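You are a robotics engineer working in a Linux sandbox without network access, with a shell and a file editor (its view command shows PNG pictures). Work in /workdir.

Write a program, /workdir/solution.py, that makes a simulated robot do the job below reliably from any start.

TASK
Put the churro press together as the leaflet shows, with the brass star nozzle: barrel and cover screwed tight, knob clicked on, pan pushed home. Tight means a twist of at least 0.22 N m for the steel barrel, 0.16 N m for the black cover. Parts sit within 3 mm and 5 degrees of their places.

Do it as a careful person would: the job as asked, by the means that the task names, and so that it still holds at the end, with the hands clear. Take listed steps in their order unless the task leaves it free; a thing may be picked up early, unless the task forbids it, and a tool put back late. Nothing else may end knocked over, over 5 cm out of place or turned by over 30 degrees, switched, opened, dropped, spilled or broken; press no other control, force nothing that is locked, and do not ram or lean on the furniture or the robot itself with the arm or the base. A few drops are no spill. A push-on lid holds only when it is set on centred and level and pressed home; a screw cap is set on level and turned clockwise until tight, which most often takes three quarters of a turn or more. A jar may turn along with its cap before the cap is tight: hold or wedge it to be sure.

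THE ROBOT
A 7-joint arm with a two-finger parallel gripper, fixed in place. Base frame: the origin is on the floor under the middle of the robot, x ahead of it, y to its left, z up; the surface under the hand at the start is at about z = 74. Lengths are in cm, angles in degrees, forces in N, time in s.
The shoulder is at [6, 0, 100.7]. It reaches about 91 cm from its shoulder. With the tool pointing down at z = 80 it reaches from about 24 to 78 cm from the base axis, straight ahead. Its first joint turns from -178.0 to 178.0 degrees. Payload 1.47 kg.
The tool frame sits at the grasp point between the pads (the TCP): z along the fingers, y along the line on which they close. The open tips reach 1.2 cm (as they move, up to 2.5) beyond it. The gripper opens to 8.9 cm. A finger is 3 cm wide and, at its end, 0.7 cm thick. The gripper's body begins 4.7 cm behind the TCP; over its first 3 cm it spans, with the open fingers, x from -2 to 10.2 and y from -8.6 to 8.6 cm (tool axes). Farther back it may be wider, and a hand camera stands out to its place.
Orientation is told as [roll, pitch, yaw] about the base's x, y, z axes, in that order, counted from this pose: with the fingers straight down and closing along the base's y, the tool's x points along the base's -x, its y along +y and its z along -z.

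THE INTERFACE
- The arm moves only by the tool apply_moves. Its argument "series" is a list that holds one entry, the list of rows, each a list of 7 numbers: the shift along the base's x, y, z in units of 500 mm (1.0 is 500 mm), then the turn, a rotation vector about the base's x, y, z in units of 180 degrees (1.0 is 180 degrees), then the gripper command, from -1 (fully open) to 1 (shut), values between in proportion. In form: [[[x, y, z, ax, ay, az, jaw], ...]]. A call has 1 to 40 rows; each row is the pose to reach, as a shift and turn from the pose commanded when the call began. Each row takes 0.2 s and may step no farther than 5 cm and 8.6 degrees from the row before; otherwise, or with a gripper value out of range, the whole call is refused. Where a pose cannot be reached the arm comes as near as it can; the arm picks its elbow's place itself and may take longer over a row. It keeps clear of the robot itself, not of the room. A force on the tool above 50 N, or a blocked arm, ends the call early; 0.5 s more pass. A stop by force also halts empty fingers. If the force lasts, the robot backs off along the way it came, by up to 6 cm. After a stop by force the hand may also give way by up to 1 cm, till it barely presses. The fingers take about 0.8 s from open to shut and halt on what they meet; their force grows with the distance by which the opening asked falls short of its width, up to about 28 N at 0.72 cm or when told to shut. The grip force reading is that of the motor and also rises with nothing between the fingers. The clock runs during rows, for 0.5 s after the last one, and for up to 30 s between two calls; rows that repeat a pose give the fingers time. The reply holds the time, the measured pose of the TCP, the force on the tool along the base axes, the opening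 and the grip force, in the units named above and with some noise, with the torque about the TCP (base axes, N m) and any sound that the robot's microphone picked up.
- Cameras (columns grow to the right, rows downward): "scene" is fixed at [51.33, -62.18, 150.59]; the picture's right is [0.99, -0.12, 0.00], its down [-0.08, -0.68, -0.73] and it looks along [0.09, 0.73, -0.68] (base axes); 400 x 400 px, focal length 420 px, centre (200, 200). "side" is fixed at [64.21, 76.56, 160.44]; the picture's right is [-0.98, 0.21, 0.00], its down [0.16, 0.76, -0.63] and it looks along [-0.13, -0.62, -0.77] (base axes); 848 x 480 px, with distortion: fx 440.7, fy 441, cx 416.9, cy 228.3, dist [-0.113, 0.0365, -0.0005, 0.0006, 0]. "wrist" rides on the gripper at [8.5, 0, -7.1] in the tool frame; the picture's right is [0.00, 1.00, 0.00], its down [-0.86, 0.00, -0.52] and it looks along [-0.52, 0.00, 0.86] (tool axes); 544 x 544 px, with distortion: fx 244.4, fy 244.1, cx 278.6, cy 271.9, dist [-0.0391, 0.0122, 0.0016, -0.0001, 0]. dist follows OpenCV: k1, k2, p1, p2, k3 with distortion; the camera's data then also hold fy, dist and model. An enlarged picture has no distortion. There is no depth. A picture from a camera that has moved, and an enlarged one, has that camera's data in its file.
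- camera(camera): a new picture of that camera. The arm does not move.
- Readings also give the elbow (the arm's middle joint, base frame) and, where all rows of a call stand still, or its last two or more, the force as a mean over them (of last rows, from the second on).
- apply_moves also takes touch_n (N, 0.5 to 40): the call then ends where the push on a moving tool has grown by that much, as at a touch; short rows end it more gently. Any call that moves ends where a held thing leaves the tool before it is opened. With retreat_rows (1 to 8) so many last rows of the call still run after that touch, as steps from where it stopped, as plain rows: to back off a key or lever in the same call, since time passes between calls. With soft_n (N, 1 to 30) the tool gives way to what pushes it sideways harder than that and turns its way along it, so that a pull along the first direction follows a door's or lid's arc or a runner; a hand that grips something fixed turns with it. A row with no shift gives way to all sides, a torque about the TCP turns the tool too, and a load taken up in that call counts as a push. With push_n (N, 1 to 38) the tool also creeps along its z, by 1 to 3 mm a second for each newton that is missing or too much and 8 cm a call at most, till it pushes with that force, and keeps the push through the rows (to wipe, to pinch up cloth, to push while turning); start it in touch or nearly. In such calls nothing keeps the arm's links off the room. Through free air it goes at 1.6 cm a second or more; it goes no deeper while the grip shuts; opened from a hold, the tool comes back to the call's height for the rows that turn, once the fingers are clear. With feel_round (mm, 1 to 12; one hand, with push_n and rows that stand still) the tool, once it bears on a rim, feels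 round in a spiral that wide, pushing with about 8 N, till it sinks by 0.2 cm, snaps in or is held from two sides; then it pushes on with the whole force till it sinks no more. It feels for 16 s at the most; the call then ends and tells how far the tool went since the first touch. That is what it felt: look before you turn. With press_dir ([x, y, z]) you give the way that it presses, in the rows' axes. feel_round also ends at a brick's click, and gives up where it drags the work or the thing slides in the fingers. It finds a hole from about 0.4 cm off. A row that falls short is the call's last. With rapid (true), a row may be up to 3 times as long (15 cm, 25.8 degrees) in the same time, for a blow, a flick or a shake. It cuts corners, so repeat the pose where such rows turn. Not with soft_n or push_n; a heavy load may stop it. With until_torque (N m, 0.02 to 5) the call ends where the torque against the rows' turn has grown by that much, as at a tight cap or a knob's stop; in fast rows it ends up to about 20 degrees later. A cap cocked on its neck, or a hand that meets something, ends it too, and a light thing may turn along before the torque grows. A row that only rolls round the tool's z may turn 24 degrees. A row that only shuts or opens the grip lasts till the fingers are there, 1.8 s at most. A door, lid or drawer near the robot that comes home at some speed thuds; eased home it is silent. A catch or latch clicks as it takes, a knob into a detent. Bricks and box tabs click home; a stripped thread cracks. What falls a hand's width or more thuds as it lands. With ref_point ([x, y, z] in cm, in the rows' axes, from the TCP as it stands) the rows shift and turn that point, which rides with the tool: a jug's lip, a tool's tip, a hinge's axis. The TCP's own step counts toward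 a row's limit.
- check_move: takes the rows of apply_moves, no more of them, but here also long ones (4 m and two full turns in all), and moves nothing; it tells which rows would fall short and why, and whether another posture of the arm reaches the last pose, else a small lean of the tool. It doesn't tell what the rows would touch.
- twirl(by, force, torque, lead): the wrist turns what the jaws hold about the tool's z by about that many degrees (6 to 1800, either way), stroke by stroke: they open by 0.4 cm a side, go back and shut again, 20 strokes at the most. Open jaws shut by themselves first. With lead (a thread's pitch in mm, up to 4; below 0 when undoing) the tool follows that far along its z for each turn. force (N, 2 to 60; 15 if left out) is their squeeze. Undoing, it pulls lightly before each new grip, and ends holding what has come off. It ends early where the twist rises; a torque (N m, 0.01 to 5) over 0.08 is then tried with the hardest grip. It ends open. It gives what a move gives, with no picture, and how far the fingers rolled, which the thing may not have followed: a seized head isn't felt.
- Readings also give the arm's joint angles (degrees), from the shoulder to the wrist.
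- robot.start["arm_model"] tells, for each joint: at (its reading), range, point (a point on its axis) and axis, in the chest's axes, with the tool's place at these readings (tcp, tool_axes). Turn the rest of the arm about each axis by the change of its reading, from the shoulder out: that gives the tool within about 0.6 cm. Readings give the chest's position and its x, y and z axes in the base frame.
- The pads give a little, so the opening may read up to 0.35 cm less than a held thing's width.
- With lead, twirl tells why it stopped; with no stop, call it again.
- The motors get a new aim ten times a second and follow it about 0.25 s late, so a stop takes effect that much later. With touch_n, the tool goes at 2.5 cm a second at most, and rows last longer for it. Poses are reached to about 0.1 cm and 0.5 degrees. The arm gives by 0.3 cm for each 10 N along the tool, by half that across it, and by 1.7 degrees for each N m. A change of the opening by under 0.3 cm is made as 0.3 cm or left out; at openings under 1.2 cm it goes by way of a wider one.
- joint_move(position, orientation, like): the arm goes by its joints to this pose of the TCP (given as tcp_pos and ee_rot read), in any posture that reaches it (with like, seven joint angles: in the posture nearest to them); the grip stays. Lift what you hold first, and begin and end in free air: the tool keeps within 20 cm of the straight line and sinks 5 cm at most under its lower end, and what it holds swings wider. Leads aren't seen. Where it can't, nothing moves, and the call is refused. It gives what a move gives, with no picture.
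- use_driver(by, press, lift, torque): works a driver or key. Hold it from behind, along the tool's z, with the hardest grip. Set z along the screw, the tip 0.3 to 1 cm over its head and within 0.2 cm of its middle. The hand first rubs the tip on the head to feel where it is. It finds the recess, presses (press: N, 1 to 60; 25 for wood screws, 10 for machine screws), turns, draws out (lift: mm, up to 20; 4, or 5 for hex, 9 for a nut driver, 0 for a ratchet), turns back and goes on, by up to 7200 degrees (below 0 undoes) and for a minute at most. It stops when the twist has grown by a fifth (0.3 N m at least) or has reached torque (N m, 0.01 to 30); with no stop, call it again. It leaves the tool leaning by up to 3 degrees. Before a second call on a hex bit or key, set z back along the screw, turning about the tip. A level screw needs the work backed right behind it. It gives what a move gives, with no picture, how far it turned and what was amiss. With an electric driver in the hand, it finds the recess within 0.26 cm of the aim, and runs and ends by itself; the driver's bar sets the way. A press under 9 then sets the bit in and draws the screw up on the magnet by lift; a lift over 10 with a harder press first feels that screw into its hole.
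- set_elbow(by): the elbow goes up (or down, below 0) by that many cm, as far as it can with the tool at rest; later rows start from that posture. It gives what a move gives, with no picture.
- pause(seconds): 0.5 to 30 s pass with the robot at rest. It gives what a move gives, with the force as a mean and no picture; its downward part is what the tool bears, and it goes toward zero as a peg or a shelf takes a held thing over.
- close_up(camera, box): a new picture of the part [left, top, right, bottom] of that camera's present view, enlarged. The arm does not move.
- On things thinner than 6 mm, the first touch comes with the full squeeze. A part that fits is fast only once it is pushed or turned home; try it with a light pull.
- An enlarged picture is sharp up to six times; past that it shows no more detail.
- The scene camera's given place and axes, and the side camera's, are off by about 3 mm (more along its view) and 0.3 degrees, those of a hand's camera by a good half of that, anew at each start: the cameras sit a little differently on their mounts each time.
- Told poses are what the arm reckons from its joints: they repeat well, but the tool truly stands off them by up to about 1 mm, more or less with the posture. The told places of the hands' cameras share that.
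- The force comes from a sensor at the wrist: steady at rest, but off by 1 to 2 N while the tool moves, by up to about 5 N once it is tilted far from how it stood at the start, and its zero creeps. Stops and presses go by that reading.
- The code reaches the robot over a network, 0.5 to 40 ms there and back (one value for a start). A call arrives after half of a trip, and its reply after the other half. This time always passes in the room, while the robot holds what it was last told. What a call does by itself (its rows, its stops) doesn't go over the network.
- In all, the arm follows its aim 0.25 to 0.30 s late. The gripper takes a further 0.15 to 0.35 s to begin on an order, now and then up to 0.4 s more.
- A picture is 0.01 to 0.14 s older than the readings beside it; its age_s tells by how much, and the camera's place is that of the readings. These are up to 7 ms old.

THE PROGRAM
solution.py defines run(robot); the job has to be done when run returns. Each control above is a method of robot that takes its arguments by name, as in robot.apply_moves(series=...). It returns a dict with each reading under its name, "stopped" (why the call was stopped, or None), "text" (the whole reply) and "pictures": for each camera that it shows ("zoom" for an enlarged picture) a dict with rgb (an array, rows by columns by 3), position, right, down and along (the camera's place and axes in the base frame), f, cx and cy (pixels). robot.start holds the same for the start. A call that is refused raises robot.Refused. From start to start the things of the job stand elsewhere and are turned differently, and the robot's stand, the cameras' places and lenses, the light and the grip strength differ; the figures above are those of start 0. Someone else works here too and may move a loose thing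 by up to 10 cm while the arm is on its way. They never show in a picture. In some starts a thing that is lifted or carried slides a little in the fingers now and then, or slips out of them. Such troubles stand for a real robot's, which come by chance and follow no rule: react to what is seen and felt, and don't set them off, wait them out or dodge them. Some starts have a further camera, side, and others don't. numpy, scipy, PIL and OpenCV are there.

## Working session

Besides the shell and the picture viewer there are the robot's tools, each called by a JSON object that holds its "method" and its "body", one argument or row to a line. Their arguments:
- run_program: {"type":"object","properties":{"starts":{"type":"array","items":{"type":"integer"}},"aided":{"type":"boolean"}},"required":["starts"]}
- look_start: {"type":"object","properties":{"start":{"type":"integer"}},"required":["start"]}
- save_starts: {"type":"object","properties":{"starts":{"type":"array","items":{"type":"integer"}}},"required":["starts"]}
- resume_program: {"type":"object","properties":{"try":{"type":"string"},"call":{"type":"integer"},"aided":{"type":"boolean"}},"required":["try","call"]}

Start 0 reads:
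time: 0.0
tcp_pos: [47.26, 24.97, 101.19]
ee_rot: [0.0, -0.2, 0.0]
ft_force: [0.0, 0.0, 0.0]
ft_torque: [0.0, 0.0, 0.0]
finger_gap: 8.88
gripper_force: 0.0
joint angles: [22.6, 0.9, 8.7, 108.5, -0.2, 70.4, -148.7]
elbow: [10.9, 2.92, 129.9]
chest position: [-0.01, -0.0, 100.7]
chest axes: [[1.0, 0.0, 0.0], [0.0, 1.0, 0.0], [0.0, 0.0, 1.0]]
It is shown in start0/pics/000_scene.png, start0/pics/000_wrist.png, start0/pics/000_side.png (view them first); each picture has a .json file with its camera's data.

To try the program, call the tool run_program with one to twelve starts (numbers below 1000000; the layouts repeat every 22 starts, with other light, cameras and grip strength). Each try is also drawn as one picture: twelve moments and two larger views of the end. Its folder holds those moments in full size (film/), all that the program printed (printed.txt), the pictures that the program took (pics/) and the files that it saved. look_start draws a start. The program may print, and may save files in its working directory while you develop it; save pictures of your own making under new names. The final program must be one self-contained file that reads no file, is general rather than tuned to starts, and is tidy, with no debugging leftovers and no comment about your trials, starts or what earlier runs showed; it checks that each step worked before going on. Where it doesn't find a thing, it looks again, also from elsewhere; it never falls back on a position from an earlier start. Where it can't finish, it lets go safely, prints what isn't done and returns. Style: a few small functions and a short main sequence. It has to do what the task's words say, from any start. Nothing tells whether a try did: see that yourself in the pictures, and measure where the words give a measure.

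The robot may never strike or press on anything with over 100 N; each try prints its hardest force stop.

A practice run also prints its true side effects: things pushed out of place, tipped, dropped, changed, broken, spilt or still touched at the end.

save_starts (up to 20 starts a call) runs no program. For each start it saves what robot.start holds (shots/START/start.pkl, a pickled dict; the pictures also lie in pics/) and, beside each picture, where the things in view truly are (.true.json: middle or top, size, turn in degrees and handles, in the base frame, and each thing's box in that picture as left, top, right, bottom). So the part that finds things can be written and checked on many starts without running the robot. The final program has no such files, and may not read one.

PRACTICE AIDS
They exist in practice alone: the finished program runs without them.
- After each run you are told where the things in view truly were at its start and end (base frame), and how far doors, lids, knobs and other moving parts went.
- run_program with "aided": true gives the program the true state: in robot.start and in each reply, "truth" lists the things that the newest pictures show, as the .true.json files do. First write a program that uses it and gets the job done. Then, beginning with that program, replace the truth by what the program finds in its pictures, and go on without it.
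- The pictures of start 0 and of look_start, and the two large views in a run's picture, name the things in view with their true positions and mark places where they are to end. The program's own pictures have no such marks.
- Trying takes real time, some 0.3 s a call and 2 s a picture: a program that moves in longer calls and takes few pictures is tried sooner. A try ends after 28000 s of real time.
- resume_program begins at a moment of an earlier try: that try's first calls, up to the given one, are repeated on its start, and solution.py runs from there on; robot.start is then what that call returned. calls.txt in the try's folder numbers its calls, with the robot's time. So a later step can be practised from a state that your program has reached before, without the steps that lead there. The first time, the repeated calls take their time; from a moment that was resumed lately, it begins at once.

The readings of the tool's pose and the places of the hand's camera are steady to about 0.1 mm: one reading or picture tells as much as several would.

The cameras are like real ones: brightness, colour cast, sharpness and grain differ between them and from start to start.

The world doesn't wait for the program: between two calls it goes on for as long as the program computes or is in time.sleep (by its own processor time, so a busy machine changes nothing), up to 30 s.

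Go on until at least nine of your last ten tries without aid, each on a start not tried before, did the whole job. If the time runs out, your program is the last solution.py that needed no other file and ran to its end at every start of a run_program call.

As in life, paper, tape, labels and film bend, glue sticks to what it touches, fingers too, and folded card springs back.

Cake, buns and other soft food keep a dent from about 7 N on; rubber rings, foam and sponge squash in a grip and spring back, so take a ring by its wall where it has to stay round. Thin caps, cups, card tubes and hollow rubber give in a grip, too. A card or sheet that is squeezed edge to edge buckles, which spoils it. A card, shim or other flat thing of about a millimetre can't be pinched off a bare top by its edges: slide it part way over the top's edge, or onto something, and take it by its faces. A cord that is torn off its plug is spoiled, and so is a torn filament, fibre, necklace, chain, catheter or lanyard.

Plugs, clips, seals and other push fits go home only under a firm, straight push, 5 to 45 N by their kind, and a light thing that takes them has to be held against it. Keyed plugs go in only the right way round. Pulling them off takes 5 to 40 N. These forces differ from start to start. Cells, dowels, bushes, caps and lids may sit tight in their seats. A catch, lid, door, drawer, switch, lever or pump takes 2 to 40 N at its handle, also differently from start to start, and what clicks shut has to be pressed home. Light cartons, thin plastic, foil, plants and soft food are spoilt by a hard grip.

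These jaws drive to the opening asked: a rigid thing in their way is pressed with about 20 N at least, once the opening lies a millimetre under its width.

```bash
cd /workdir; ls -laR . | head -50; for f in start0/pics/*.json; do echo $f; cat $f; echo; done; nproc; free -g; python3 -V; pip list 2>/dev/null
```

```text
.:
total 16
drwxr-xr-x  4 agent agent 4096 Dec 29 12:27 .
drwxr-xr-x 22 root  root  4096 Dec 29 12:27 ..
drwxr-xr-x  2 agent agent 4096 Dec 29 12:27 pics
drwxr-xr-x  3 agent agent 4096 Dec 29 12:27 start0

./pics:
total 8
drwxr-xr-x 2 agent agent 4096 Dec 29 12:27 .
drwxr-xr-x 4 agent agent 4096 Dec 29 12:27 ..

./start0:
total 12
drwxr-xr-x 3 agent agent 4096 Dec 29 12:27 .
drwxr-xr-x 4 agent agent 4096 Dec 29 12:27 ..
drwxr-xr-x 2 agent agent 4096 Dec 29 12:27 pics

./start0/pics:
total 1152
drwxr-xr-x 2 agent agent   4096 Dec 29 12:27 .
drwxr-xr-x 3 agent agent   4096 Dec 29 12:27 ..
-rw-r--r-- 1 agent agent    195 Jan  1  1970 000_scene.json
-rw-r--r-- 1 agent agent 229881 Jan  1  1970 000_scene.png
-rw-r--r-- 1 agent agent    273 Jan  1  1970 000_side.json
-rw-r--r-- 1 agent agent 521778 Jan  1  1970 000_side.png
-rw-r--r-- 1 agent agent    270 Jan  1  1970 000_wrist.json
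-rw-r--r-- 1 agent agent 401022 Jan  1  1970 000_wrist.png
start0/pics/000_scene.json
{"position": [51.33, -62.18, 150.59], "right": [0.993, -0.1182, 0.0], "down": [-0.0805, -0.6764, -0.7321], "along": [0.0865, 0.727, -0.6812], "f": 419.7, "cx": 200.0, "cy": 200.0, "age_s": 0.096}
start0/pics/000_side.json
{"position": [64.21, 76.56, 160.44], "right": [-0.9781, 0.2082, 0.0], "down": [0.1612, 0.7571, -0.6331], "along": [-0.1318, -0.6193, -0.774], "f": 440.7, "cx": 416.9, "cy": 228.3, "fy": 441.0, "dist": [-0.113, 0.0365, -0.0005, 0.0006, 0], "model": "radial", "age_s": 0.093}
start0/pics/000_wrist.json
{"position": [38.69, 24.86, 108.22], "right": [-0.0, 1.0, 0.0012], "down": [0.8543, -0.0006, 0.5198], "along": [0.5198, 0.0011, -0.8543], "f": 244.4, "cx": 278.6, "cy": 271.9, "fy": 244.1, "dist": [-0.0391, 0.0122, 0.0016, -0.0001, 0], "model": "radial", "age_s": 0.047}
2
               total        used        free      shared  buff/cache   available
Mem:               3           0           3           0           0           3
Swap:              0           0           0
Python 3.13.15
```

View /workdir/start0/pics/000_scene.png

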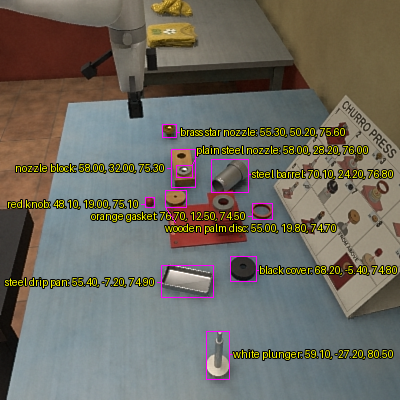

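View /workdir/start0/pics/000_wrist.png

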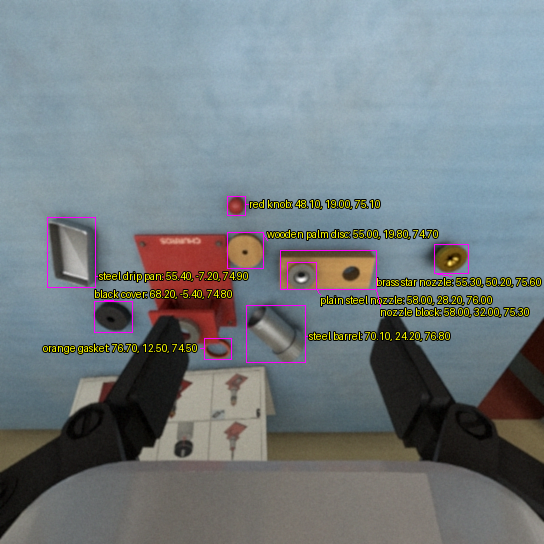

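View /workdir/start0/pics/000_side.png

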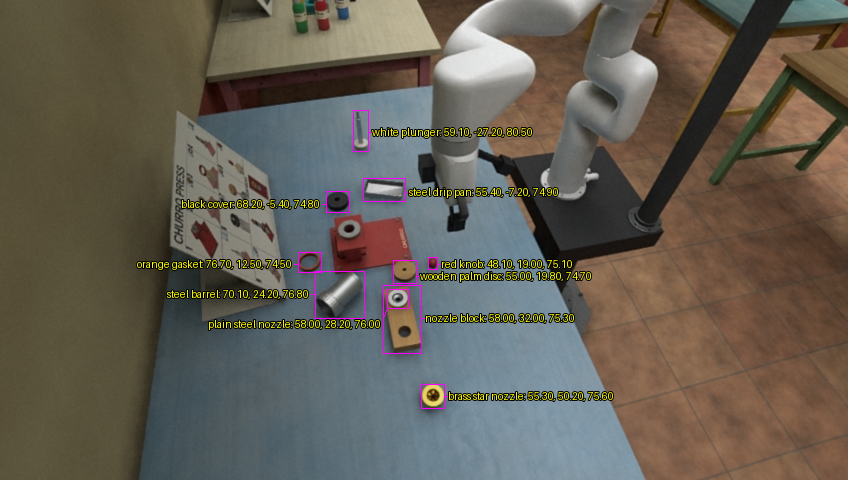

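{"method": "save_starts", "body": {
  "starts": [0,1,2,3,4,5,6,7,8,9,10,11,12,13,14,15,16,17,18,19]
}}

```text
shots/0: start.pkl, pics/000_scene.true.json, pics/000_wrist.true.json, pics/000_side.true.json
shots/1: start.pkl, pics/000_scene.true.json, pics/000_wrist.true.json, pics/000_side.true.json
shots/2: start.pkl, pics/000_scene.true.json, pics/000_wrist.true.json, pics/000_side.true.json
shots/3: start.pkl, pics/000_scene.true.json, pics/000_wrist.true.json, pics/000_side.true.json
shots/4: start.pkl, pics/000_scene.true.json, pics/000_wrist.true.json, pics/000_side.true.json
shots/5: start.pkl, pics/000_scene.true.json, pics/000_wrist.true.json, pics/000_side.true.json
shots/6: start.pkl, pics/000_scene.true.json, pics/000_wrist.true.json, pics/000_side.true.json
shots/7: start.pkl, pics/000_scene.true.json, pics/000_wrist.true.json, pics/000_side.true.json
shots/8: start.pkl, pics/000_scene.true.json, pics/000_wrist.true.json, pics/000_side.true.json
shots/9: start.pkl, pics/000_scene.true.json, pics/000_wrist.true.json, pics/000_side.true.json
shots/10: start.pkl, pics/000_scene.true.json, pics/000_wrist.true.json, pics/000_side.true.json
shots/11: start.pkl, pics/000_scene.true.json, pics/000_wrist.true.json, pics/000_side.true.json
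shots/12: start.pkl, pics/000_scene.true.json, pics/000_wrist.true.json, pics/000_side.true.json
shots/13: start.pkl, pics/000_scene.true.json, pics/000_wrist.true.json, pics/000_side.true.json
shots/14: start.pkl, pics/000_scene.true.json, pics/000_wrist.true.json, pics/000_side.true.json
shots/15: start.pkl, pics/000_scene.true.json, pics/000_wrist.true.json, pics/000_side.true.json
shots/16: start.pkl, pics/000_scene.true.json, pics/000_wrist.true.json, pics/000_side.true.json
shots/17: start.pkl, pics/000_scene.true.json, pics/000_wrist.true.json, pics/000_side.true.json
shots/18: start.pkl, pics/000_scene.true.json, pics/000_wrist.true.json, pics/000_side.true.json
shots/19: start.pkl, pics/000_scene.true.json, pics/000_wrist.true.json, pics/000_side.true.json
```

```bash
cd /workdir; python3 -c "
import numpy, scipy, cv2, PIL; print(numpy.__version__, scipy.__version__, cv2.__version__, PIL.__version__)"; python3 -c "import matplotlib" ; python3 -c "import sklearn"; python3 -c "import torch"; which gcc g++ cc; ls shots shots/0 shots/0/pics; cat shots/0/pics/*scene.true.json
```

```text
2.3.5 1.16.1 4.12.0 12.3.0
shots:
0
1
10
11
12
13
14
15
16
17
18
19
2
3
4
5
6
7
8
9

shots/0:
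pics
start.pkl

shots/0/pics:
000_scene.json
000_scene.png
000_scene.true.json
000_side.json
000_side.png
000_side.true.json
000_wrist.json
000_wrist.png
000_wrist.true.json
{"time_s": 0.0, "things": [{"name": "brass star nozzle", "centre": [55.3, 50.2, 75.6], "size": [4.3, 4.3, 3.2], "yaw": 137.0, "tilt": 0, "foot_top_z": [74.0, 77.2], "box": [162, 124, 176, 137]}, {"name": "orange gasket", "centre": [76.7, 12.5, 74.5], "size": [5.2, 5.2, 1.0], "yaw": 154.0, "tilt": 0, "foot_top_z": [74.0, 75.0], "box": [252, 203, 272, 219]}, {"name": "white plunger", "centre": [59.1, -27.2, 80.5], "size": [4.2, 4.2, 13.1], "yaw": -50.0, "tilt": 0, "foot_top_z": [74.0, 87.1], "box": [206, 331, 229, 379]}, {"name": "wooden palm disc", "centre": [55.0, 19.8, 74.7], "size": [5.4, 5.4, 1.4], "yaw": 4.0, "tilt": 0, "foot_top_z": [74.0, 75.4], "box": [165, 190, 186, 207]}, {"name": "steel drip pan", "centre": [55.4, -7.2, 74.9], "size": [5.4, 10.5, 1.8], "yaw": -111.0, "tilt": 0, "foot_top_z": [74.0, 75.8], "box": [161, 265, 213, 297]}, {"name": "steel barrel", "centre": [70.1, 24.2, 76.8], "size": [6.0, 6.0, 9.5], "yaw": -139.0, "tilt": 94, "foot_top_z": [73.5, 80.1], "box": [211, 159, 248, 192]}, {"name": "black cover", "centre": [68.2, -5.4, 74.8], "size": [5.8, 5.8, 1.7], "yaw": -55.0, "tilt": 0, "foot_top_z": [74.0, 75.7], "box": [230, 256, 256, 281]}, {"name": "red knob", "centre": [48.1, 19.0, 75.1], "size": [2.2, 2.2, 2.2], "yaw": -101.0, "tilt": 0, "foot_top_z": [74.0, 76.2], "box": [145, 197, 154, 207]}, {"name": "plain steel nozzle", "centre": [58.0, 28.2, 76.0], "size": [4.3, 4.3, 3.2], "yaw": -90.0, "tilt": 0, "foot_top_z": [74.4, 77.6], "box": [176, 165, 192, 177]}, {"name": "nozzle block", "centre": [58.0, 32.0, 75.3], "size": [14.0, 5.6, 2.6], "yaw": -90.0, "tilt": 0, "foot_top_z":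 [74.0, 76.6], "box": [171, 149, 195, 187]}]}Traceback (most recent call last):
  File "<string>", line 1, in <module>
    import matplotlib
ModuleNotFoundError: No module named 'matplotlib'
Traceback (most recent call last):
  File "<string>", line 1, in <module>
    import sklearn
ModuleNotFoundError: No module named 'sklearn'
Traceback (most recent call last):
  File "<string>", line 1, in <module>
    import torch
ModuleNotFoundError: No module named 'torch'
which: no gcc in (/usr/local/sbin:/usr/local/bin:/usr/sbin:/usr/bin:/sbin:/bin)
which: no g++ in (/usr/local/sbin:/usr/local/bin:/usr/sbin:/usr/bin:/sbin:/bin)
which: no cc in (/usr/local/sbin:/usr/local/bin:/usr/sbin:/usr/bin:/sbin:/bin)
```

{"method": "save_starts", "body": {
  "starts": [20,21,22,23,24,25,26,27,28,29,30,31,32,33,34,35,36,37,38,39]
}}

```text
shots/20: start.pkl, pics/000_scene.true.json, pics/000_wrist.true.json, pics/000_side.true.json
shots/21: start.pkl, pics/000_scene.true.json, pics/000_wrist.true.json, pics/000_side.true.json
shots/22: start.pkl, pics/000_scene.true.json, pics/000_wrist.true.json, pics/000_side.true.json
shots/23: start.pkl, pics/000_scene.true.json, pics/000_wrist.true.json, pics/000_side.true.json
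shots/24: start.pkl, pics/000_scene.true.json, pics/000_wrist.true.json, pics/000_side.true.json
shots/25: start.pkl, pics/000_scene.true.json, pics/000_wrist.true.json, pics/000_side.true.json
shots/26: start.pkl, pics/000_scene.true.json, pics/000_wrist.true.json, pics/000_side.true.json
shots/27: start.pkl, pics/000_scene.true.json, pics/000_wrist.true.json, pics/000_side.true.json
shots/28: start.pkl, pics/000_scene.true.json, pics/000_wrist.true.json, pics/000_side.true.json
shots/29: start.pkl, pics/000_scene.true.json, pics/000_wrist.true.json, pics/000_side.true.json
shots/30: start.pkl, pics/000_scene.true.json, pics/000_wrist.true.json, pics/000_side.true.json
shots/31: start.pkl, pics/000_scene.true.json, pics/000_wrist.true.json, pics/000_side.true.json
shots/32: start.pkl, pics/000_scene.true.json, pics/000_wrist.true.json, pics/000_side.true.json
shots/33: start.pkl, pics/000_scene.true.json, pics/000_wrist.true.json, pics/000_side.true.json
shots/34: start.pkl, pics/000_scene.true.json, pics/000_wrist.true.json, pics/000_side.true.json
shots/35: start.pkl, pics/000_scene.true.json, pics/000_wrist.true.json, pics/000_side.true.json
shots/36: start.pkl, pics/000_scene.true.json, pics/000_wrist.true.json, pics/000_side.true.json
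shots/37: start.pkl, pics/000_scene.true.json, pics/000_wrist.true.json, pics/000_side.true.json
shots/38: start.pkl, pics/000_scene.true.json, pics/000_wrist.true.json, pics/000_side.true.json
shots/39: start.pkl, pics/000_scene.true.json, pics/000_wrist.true.json, pics/000_side.true.json
```

```bash
cd /workdir; python3 -c "
import pickle, json, numpy as np
s=pickle.load(open('shots/0/start.pkl','rb'))
for k,v in s.items():
    if k=='pictures':
        for c,p in v.items(): print(c,{a:(b.shape if a=='rgb' else b) for a,b in p.items()})
    else: print(k,v)
for i in range(40):
    s=pickle.load(open(f'shots/{i}/start.pkl','rb'))
    print(i,list(s['pictures']),s['tcp_pos'],s['ee_rot'],s['pictures']['scene']['position'],s['pictures']['scene']['f'],s['pictures']['scene']['rgb'].shape,s['pictures']['wrist']['f'], s['chest position'] if 'chest position' in s else '')
"
```

```text
stopped None
text time: 0.0
tcp_pos: [47.26, 24.97, 101.19]
ee_rot: [0.0, -0.2, 0.0]
ft_force: [0.0, 0.0, 0.0]
ft_torque: [0.0, 0.0, 0.0]
finger_gap: 8.88
gripper_force: 0.0
joint angles: [22.6, 0.9, 8.7, 108.5, -0.2, 70.4, -148.7]
elbow: [10.9, 2.92, 129.9]
chest position: [-0.01, -0.0, 100.7]
chest axes: [[1.0, 0.0, 0.0], [0.0, 1.0, 0.0], [0.0, 0.0, 1.0]]
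time 0.0
tcp_pos [47.26, 24.97, 101.19]
ee_rot [0.0, -0.2, 0.0]
ft_force [0.0, 0.0, 0.0]
ft_torque [0.0, 0.0, 0.0]
finger_gap 8.88
gripper_force 0.0
joint angles [22.6, 0.9, 8.7, 108.5, -0.2, 70.4, -148.7]
elbow [10.9, 2.92, 129.9]
chest position [-0.01, -0.0, 100.7]
chest axes [[1.0, 0.0, 0.0], [0.0, 1.0, 0.0], [0.0, 0.0, 1.0]]
scene {'position': array([ 51.33, -62.18, 150.59]), 'right': array([ 0.993 , -0.1182,  0.    ]), 'down': array([-0.0805, -0.6764, -0.7321]), 'along': array([ 0.0865,  0.727 , -0.6812]), 'f': 419.7, 'cx': 200.0, 'cy': 200.0, 'age_s': 0.096, 'rgb': (400, 400, 3)}
wrist {'position': array([ 38.69,  24.86, 108.22]), 'right': array([-0.    ,  1.    ,  0.0012]), 'down': array([ 8.543e-01, -6.000e-04,  5.198e-01]), 'along': array([ 0.5198,  0.0011, -0.8543]), 'f': 244.4, 'cx': 278.6, 'cy': 271.9, 'fy': 244.1, 'dist': array([-0.0391,  0.0122,  0.0016, -0.0001,  0.    ]), 'model': 'radial', 'age_s': 0.047, 'rgb': (544, 544, 3)}
side {'position': array([ 64.21,  76.56, 160.44]), 'right': array([-0.9781,  0.2082,  0.    ]), 'down': array([ 0.1612,  0.7571, -0.6331]), 'along': array([-0.1318, -0.6193, -0.774 ]), 'f': 440.7, 'cx': 416.9, 'cy': 228.3, 'fy': 441.0, 'dist': array([-0.113 ,  0.0365, -0.0005,  0.0006,  0.    ]), 'model': 'radial', 'age_s': 0.093, 'rgb': (480, 848, 3)}
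arm_model {'at': [22.61, 0.85, 8.66, 108.55, -0.19, 70.44, -148.65], 'range': [[-175.0, 175.0], [-116.0, 118.0], [-175.0, 175.0], [-3.0, 181.0], [-175.0, 175.0], [-95.0, 178.0], [-175.0, 175.0]], 'point': [[6.0, 0.0, 0.0], [6.0, 0.0, 0.0], [6.4, 0.17, 29.3], [10.89, 2.89, 29.22], [40.69, 21.01, 25.16], [40.69, 21.01, 25.16], [47.21, 24.97, 15.48]], 'axis': [[0.0, 0.0, 1.0], [-0.3845, 0.9231, 0.0], [0.0137, 0.0057, 0.9999], [-0.5192, 0.8547, 0.0022], [0.8058, 0.4904, -0.332], [-0.5201, 0.8541, -0.0009], [0.0029, 0.0008, -1.0]], 'slides': [False, False, False, False, False, False, False], 'tcp': [47.26, 24.98, 0.5], 'tool_axes': [[-1.0, 0.0002, -0.0029], [0.0002, 1.0, 0.0008], [0.0029, 0.0008, -1.0]]}
0 ['scene', 'wrist', 'side'] [47.26, 24.97, 101.19] [0.0, -0.2, 0.0] [ 51.33 -62.18 150.59] 419.7 (400, 400, 3) 244.4 [-0.01, -0.0, 100.7]
1 ['scene', 'wrist', 'side'] [36.91, 15.28, 106.75] [0.0, 0.0, 0.0] [ 29.87 -77.43 176.78] 535.2 (400, 400, 3) 244.4 [0.01, -0.02, 100.7]
2 ['scene', 'wrist', 'side'] [44.6, 15.3, 103.42] [0.0, 0.0, -0.1] [  6.86 -70.43 139.89] 402.6 (400, 400, 3) 244.4 [0.0, 0.0, 100.7]
3 ['scene', 'wrist', 'side'] [42.22, -18.97, 101.15] [0.0, -0.1, 0.0] [ 15.93  77.64 142.36] 441.9 (400, 400, 3) 244.4 [-0.01, -0.0, 100.71]
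4 ['scene', 'wrist', 'side'] [41.41, -11.91, 103.34] [0.0, 0.0, 0.0] [ 19.48  60.64 153.82] 430.9 (400, 400, 3) 244.4 [0.01, 0.02, 100.7]
5 ['scene', 'wrist', 'side'] [29.0, -29.84, 106.79] [0.0, 0.0, 0.0] [ 28.38  64.21 147.36] 324.0 (400, 400, 3) 244.4 [-0.02, 0.02, 100.7]
6 ['scene', 'wrist', 'side'] [38.07, 4.36, 110.62] [0.1, 0.0, -0.1] [ 31.83  77.53 144.76] 474.5 (400, 400, 3) 244.4 [0.01, -0.01, 100.7]
7 ['scene', 'wrist', 'side'] [43.9, 30.37, 103.43] [0.0, 0.0, 0.0] [ 25.51 -58.41 158.66] 394.1 (400, 400, 3) 244.4 [0.0, 0.0, 100.69]
8 ['scene', 'wrist', 'side'] [42.07, 32.48, 109.21] [-0.1, 0.0, 0.0] [ 35.3  -49.6  147.18] 392.1 (400, 400, 3) 244.4 [0.0, -0.0, 100.71]
9 ['scene', 'wrist', 'side'] [35.31, 23.26, 109.75] [0.0, 0.1, 0.0] [  3.89 -67.65 183.57] 549.5 (400, 400, 3) 244.4 [-0.01, -0.0, 100.69]
10 ['scene', 'wrist', 'side'] [45.98, -27.14, 101.25] [0.0, 0.0, 0.0] [ 31.61  77.18 156.98] 417.2 (400, 400, 3) 244.4 [-0.01, 0.0, 100.7]
11 ['scene', 'wrist', 'side'] [45.75, -11.92, 109.99] [0.0, 0.0, 0.0] [ 25.32  77.33 138.86] 465.8 (400, 400, 3) 244.4 [-0.02, -0.01, 100.7]
12 ['scene', 'wrist', 'side'] [45.63, 27.79, 102.21] [0.0, 0.0, 0.0] [ 30.04 -67.07 137.07] 467.5 (400, 400, 3) 244.4 [0.01, -0.02, 100.7]
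13 ['scene', 'wrist', 'side'] [44.16, 13.9, 101.49] [0.0, 0.0, -0.1] [ 40.54  84.95 148.9 ] 414.1 (400, 400, 3) 244.4 [0.01, 0.0, 100.69]
14 ['scene', 'wrist', 'side'] [41.53, 23.33, 105.95] [0.0, 0.0, 0.0] [ 40.81 -69.72 134.22] 403.1 (400, 400, 3) 244.4 [-0.0, -0.01, 100.71]
15 ['scene', 'wrist', 'side'] [37.61, 37.94, 107.29] [0.0, 0.0, -0.1] [ 19.69 -82.51 175.  ] 549.5 (400, 400, 3) 244.4 [0.01, 0.01, 100.68]
16 ['scene', 'wrist', 'side'] [43.54, 5.63, 107.2] [0.0, -0.1, 0.0] [ 43.68 -41.52 166.74] 440.7 (400, 400, 3) 244.4 [0.01, 0.02, 100.68]
17 ['scene', 'wrist', 'side'] [44.01, 30.26, 102.36] [0.0, 0.0, 0.0] [ 17.61 -52.27 154.34] 434.7 (400, 400, 3) 244.4 [0.01, -0.02, 100.7]
18 ['scene', 'wrist', 'side'] [43.79, 5.27, 110.22] [0.0, 0.2, -0.2] [  9.84 102.77 165.26] 549.5 (400, 400, 3) 244.4 [0.01, -0.0, 100.7]
19 ['scene', 'wrist', 'side'] [38.72, -17.24, 111.43] [0.0, 0.0, 0.0] [ 21.44 -67.71 143.36] 437.3 (400, 400, 3) 244.4 [0.0, -0.0, 100.68]
20 ['scene', 'wrist', 'side'] [42.47, -32.39, 104.13] [0.0, 0.0, 0.0] [ 34.28  63.14 145.41] 351.4 (400, 400, 3) 244.4 [-0.01, 0.0, 100.71]
21 ['scene', 'wrist', 'side'] [25.84, -27.64, 106.72] [0.0, 0.0, 0.0] [ 26.92  64.95 150.37] 398.4 (400, 400, 3) 244.4 [0.0, 0.02, 100.72]
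22 ['scene', 'wrist', 'side'] [36.23, 27.26, 110.03] [0.0, 0.0, 0.1] [ 37.03 -63.57 145.02] 415.6 (400, 400, 3) 244.4 [-0.01, -0.0, 100.69]
23 ['scene', 'wrist', 'side'] [36.42, 14.43, 111.34] [0.0, 0.0, 0.0] [ 47.4  -90.78 164.9 ] 495.0 (400, 400, 3) 244.4 [0.01, 0.0, 100.69]
24 ['scene', 'wrist', 'side'] [44.28, 18.8, 107.46] [0.0, 0.0, 0.0] [  1.08 -64.33 142.03] 442.7 (400, 400, 3) 244.4 [-0.0, -0.0, 100.69]
25 ['scene', 'wrist', 'side'] [27.34, 35.95, 110.75] [-0.1, 0.0, 0.0] [ 38.08 -40.77 161.03] 363.2 (400, 400, 3) 244.4 [0.0, 0.01, 100.7]
26 ['scene', 'wrist', 'side'] [44.87, 28.94, 101.57] [0.0, 0.0, -0.1] [ 31.35 -57.52 134.54] 435.2 (400, 400, 3) 244.4 [-0.01, -0.01, 100.7]
27 ['scene', 'wrist', 'side'] [44.1, 13.94, 103.84] [0.0, 0.0, 0.0] [ 26.35 -61.91 162.2 ] 535.8 (400, 400, 3) 244.4 [-0.0, 0.01, 100.71]
28 ['scene', 'wrist', 'side'] [39.71, 16.11, 102.14] [-0.1, 0.0, 0.0] [  9.49 -51.39 155.05] 426.3 (400, 400, 3) 244.4 [0.0, -0.01, 100.71]
29 ['scene', 'wrist', 'side'] [30.36, -29.09, 107.73] [0.0, 0.0, 0.0] [ 27.98  75.52 139.64] 428.3 (400, 400, 3) 244.4 [-0.01, -0.0, 100.69]
30 ['scene', 'wrist', 'side'] [45.3, 1.64, 111.16] [0.0, 0.0, -0.1] [ 16.6  -47.32 138.95] 390.8 (400, 400, 3) 244.4 [-0.01, -0.01, 100.69]
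31 ['scene', 'wrist', 'side'] [42.34, 20.37, 108.24] [-0.1, 0.0, 0.0] [ 13.82 -50.96 152.34] 395.0 (400, 400, 3) 244.4 [0.01, -0.01, 100.69]
32 ['scene', 'wrist', 'side'] [36.49, 4.17, 107.77] [-0.2, -0.1, 0.1] [ 29.42  85.66 150.42] 430.1 (400, 400, 3) 244.4 [-0.01, -0.0, 100.69]
33 ['scene', 'wrist', 'side'] [36.98, -8.03, 110.63] [-0.2, 0.0, 0.1] [ 10.33  98.6  163.89] 549.5 (400, 400, 3) 244.4 [-0.01, 0.0, 100.7]
34 ['scene', 'wrist', 'side'] [35.53, 29.62, 110.82] [0.0, 0.0, -0.2] [ 30.16 -46.36 160.19] 460.4 (400, 400, 3) 244.4 [-0.0, 0.0, 100.68]
35 ['scene', 'wrist', 'side'] [43.76, -30.16, 111.46] [0.0, 0.0, 0.1] [ 18.31  69.89 157.53] 444.0 (400, 400, 3) 244.4 [0.01, 0.01, 100.69]
36 ['scene', 'wrist', 'side'] [44.47, -12.72, 102.05] [0.0, 0.0, 0.0] [ 42.34  60.88 156.75] 367.4 (400, 400, 3) 244.4 [0.01, 0.01, 100.71]
37 ['scene', 'wrist', 'side'] [46.15, 26.84, 101.53] [0.0, 0.0, -0.1] [ 12.72 -56.75 143.03] 439.5 (400, 400, 3) 244.4 [-0.0, -0.01, 100.7]
38 ['scene', 'wrist', 'side'] [44.13, 27.13, 104.81] [0.0, 0.0, -0.1] [ 33.51 -49.22 157.7 ] 418.2 (400, 400, 3) 244.4 [-0.03, 0.01, 100.7]
39 ['scene', 'wrist', 'side'] [37.77, 10.31, 110.19] [0.0, 0.0, 0.0] [ 33.58  67.52 152.3 ] 425.8 (400, 400, 3) 244.4 [0.01, -0.01, 100.7]
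```

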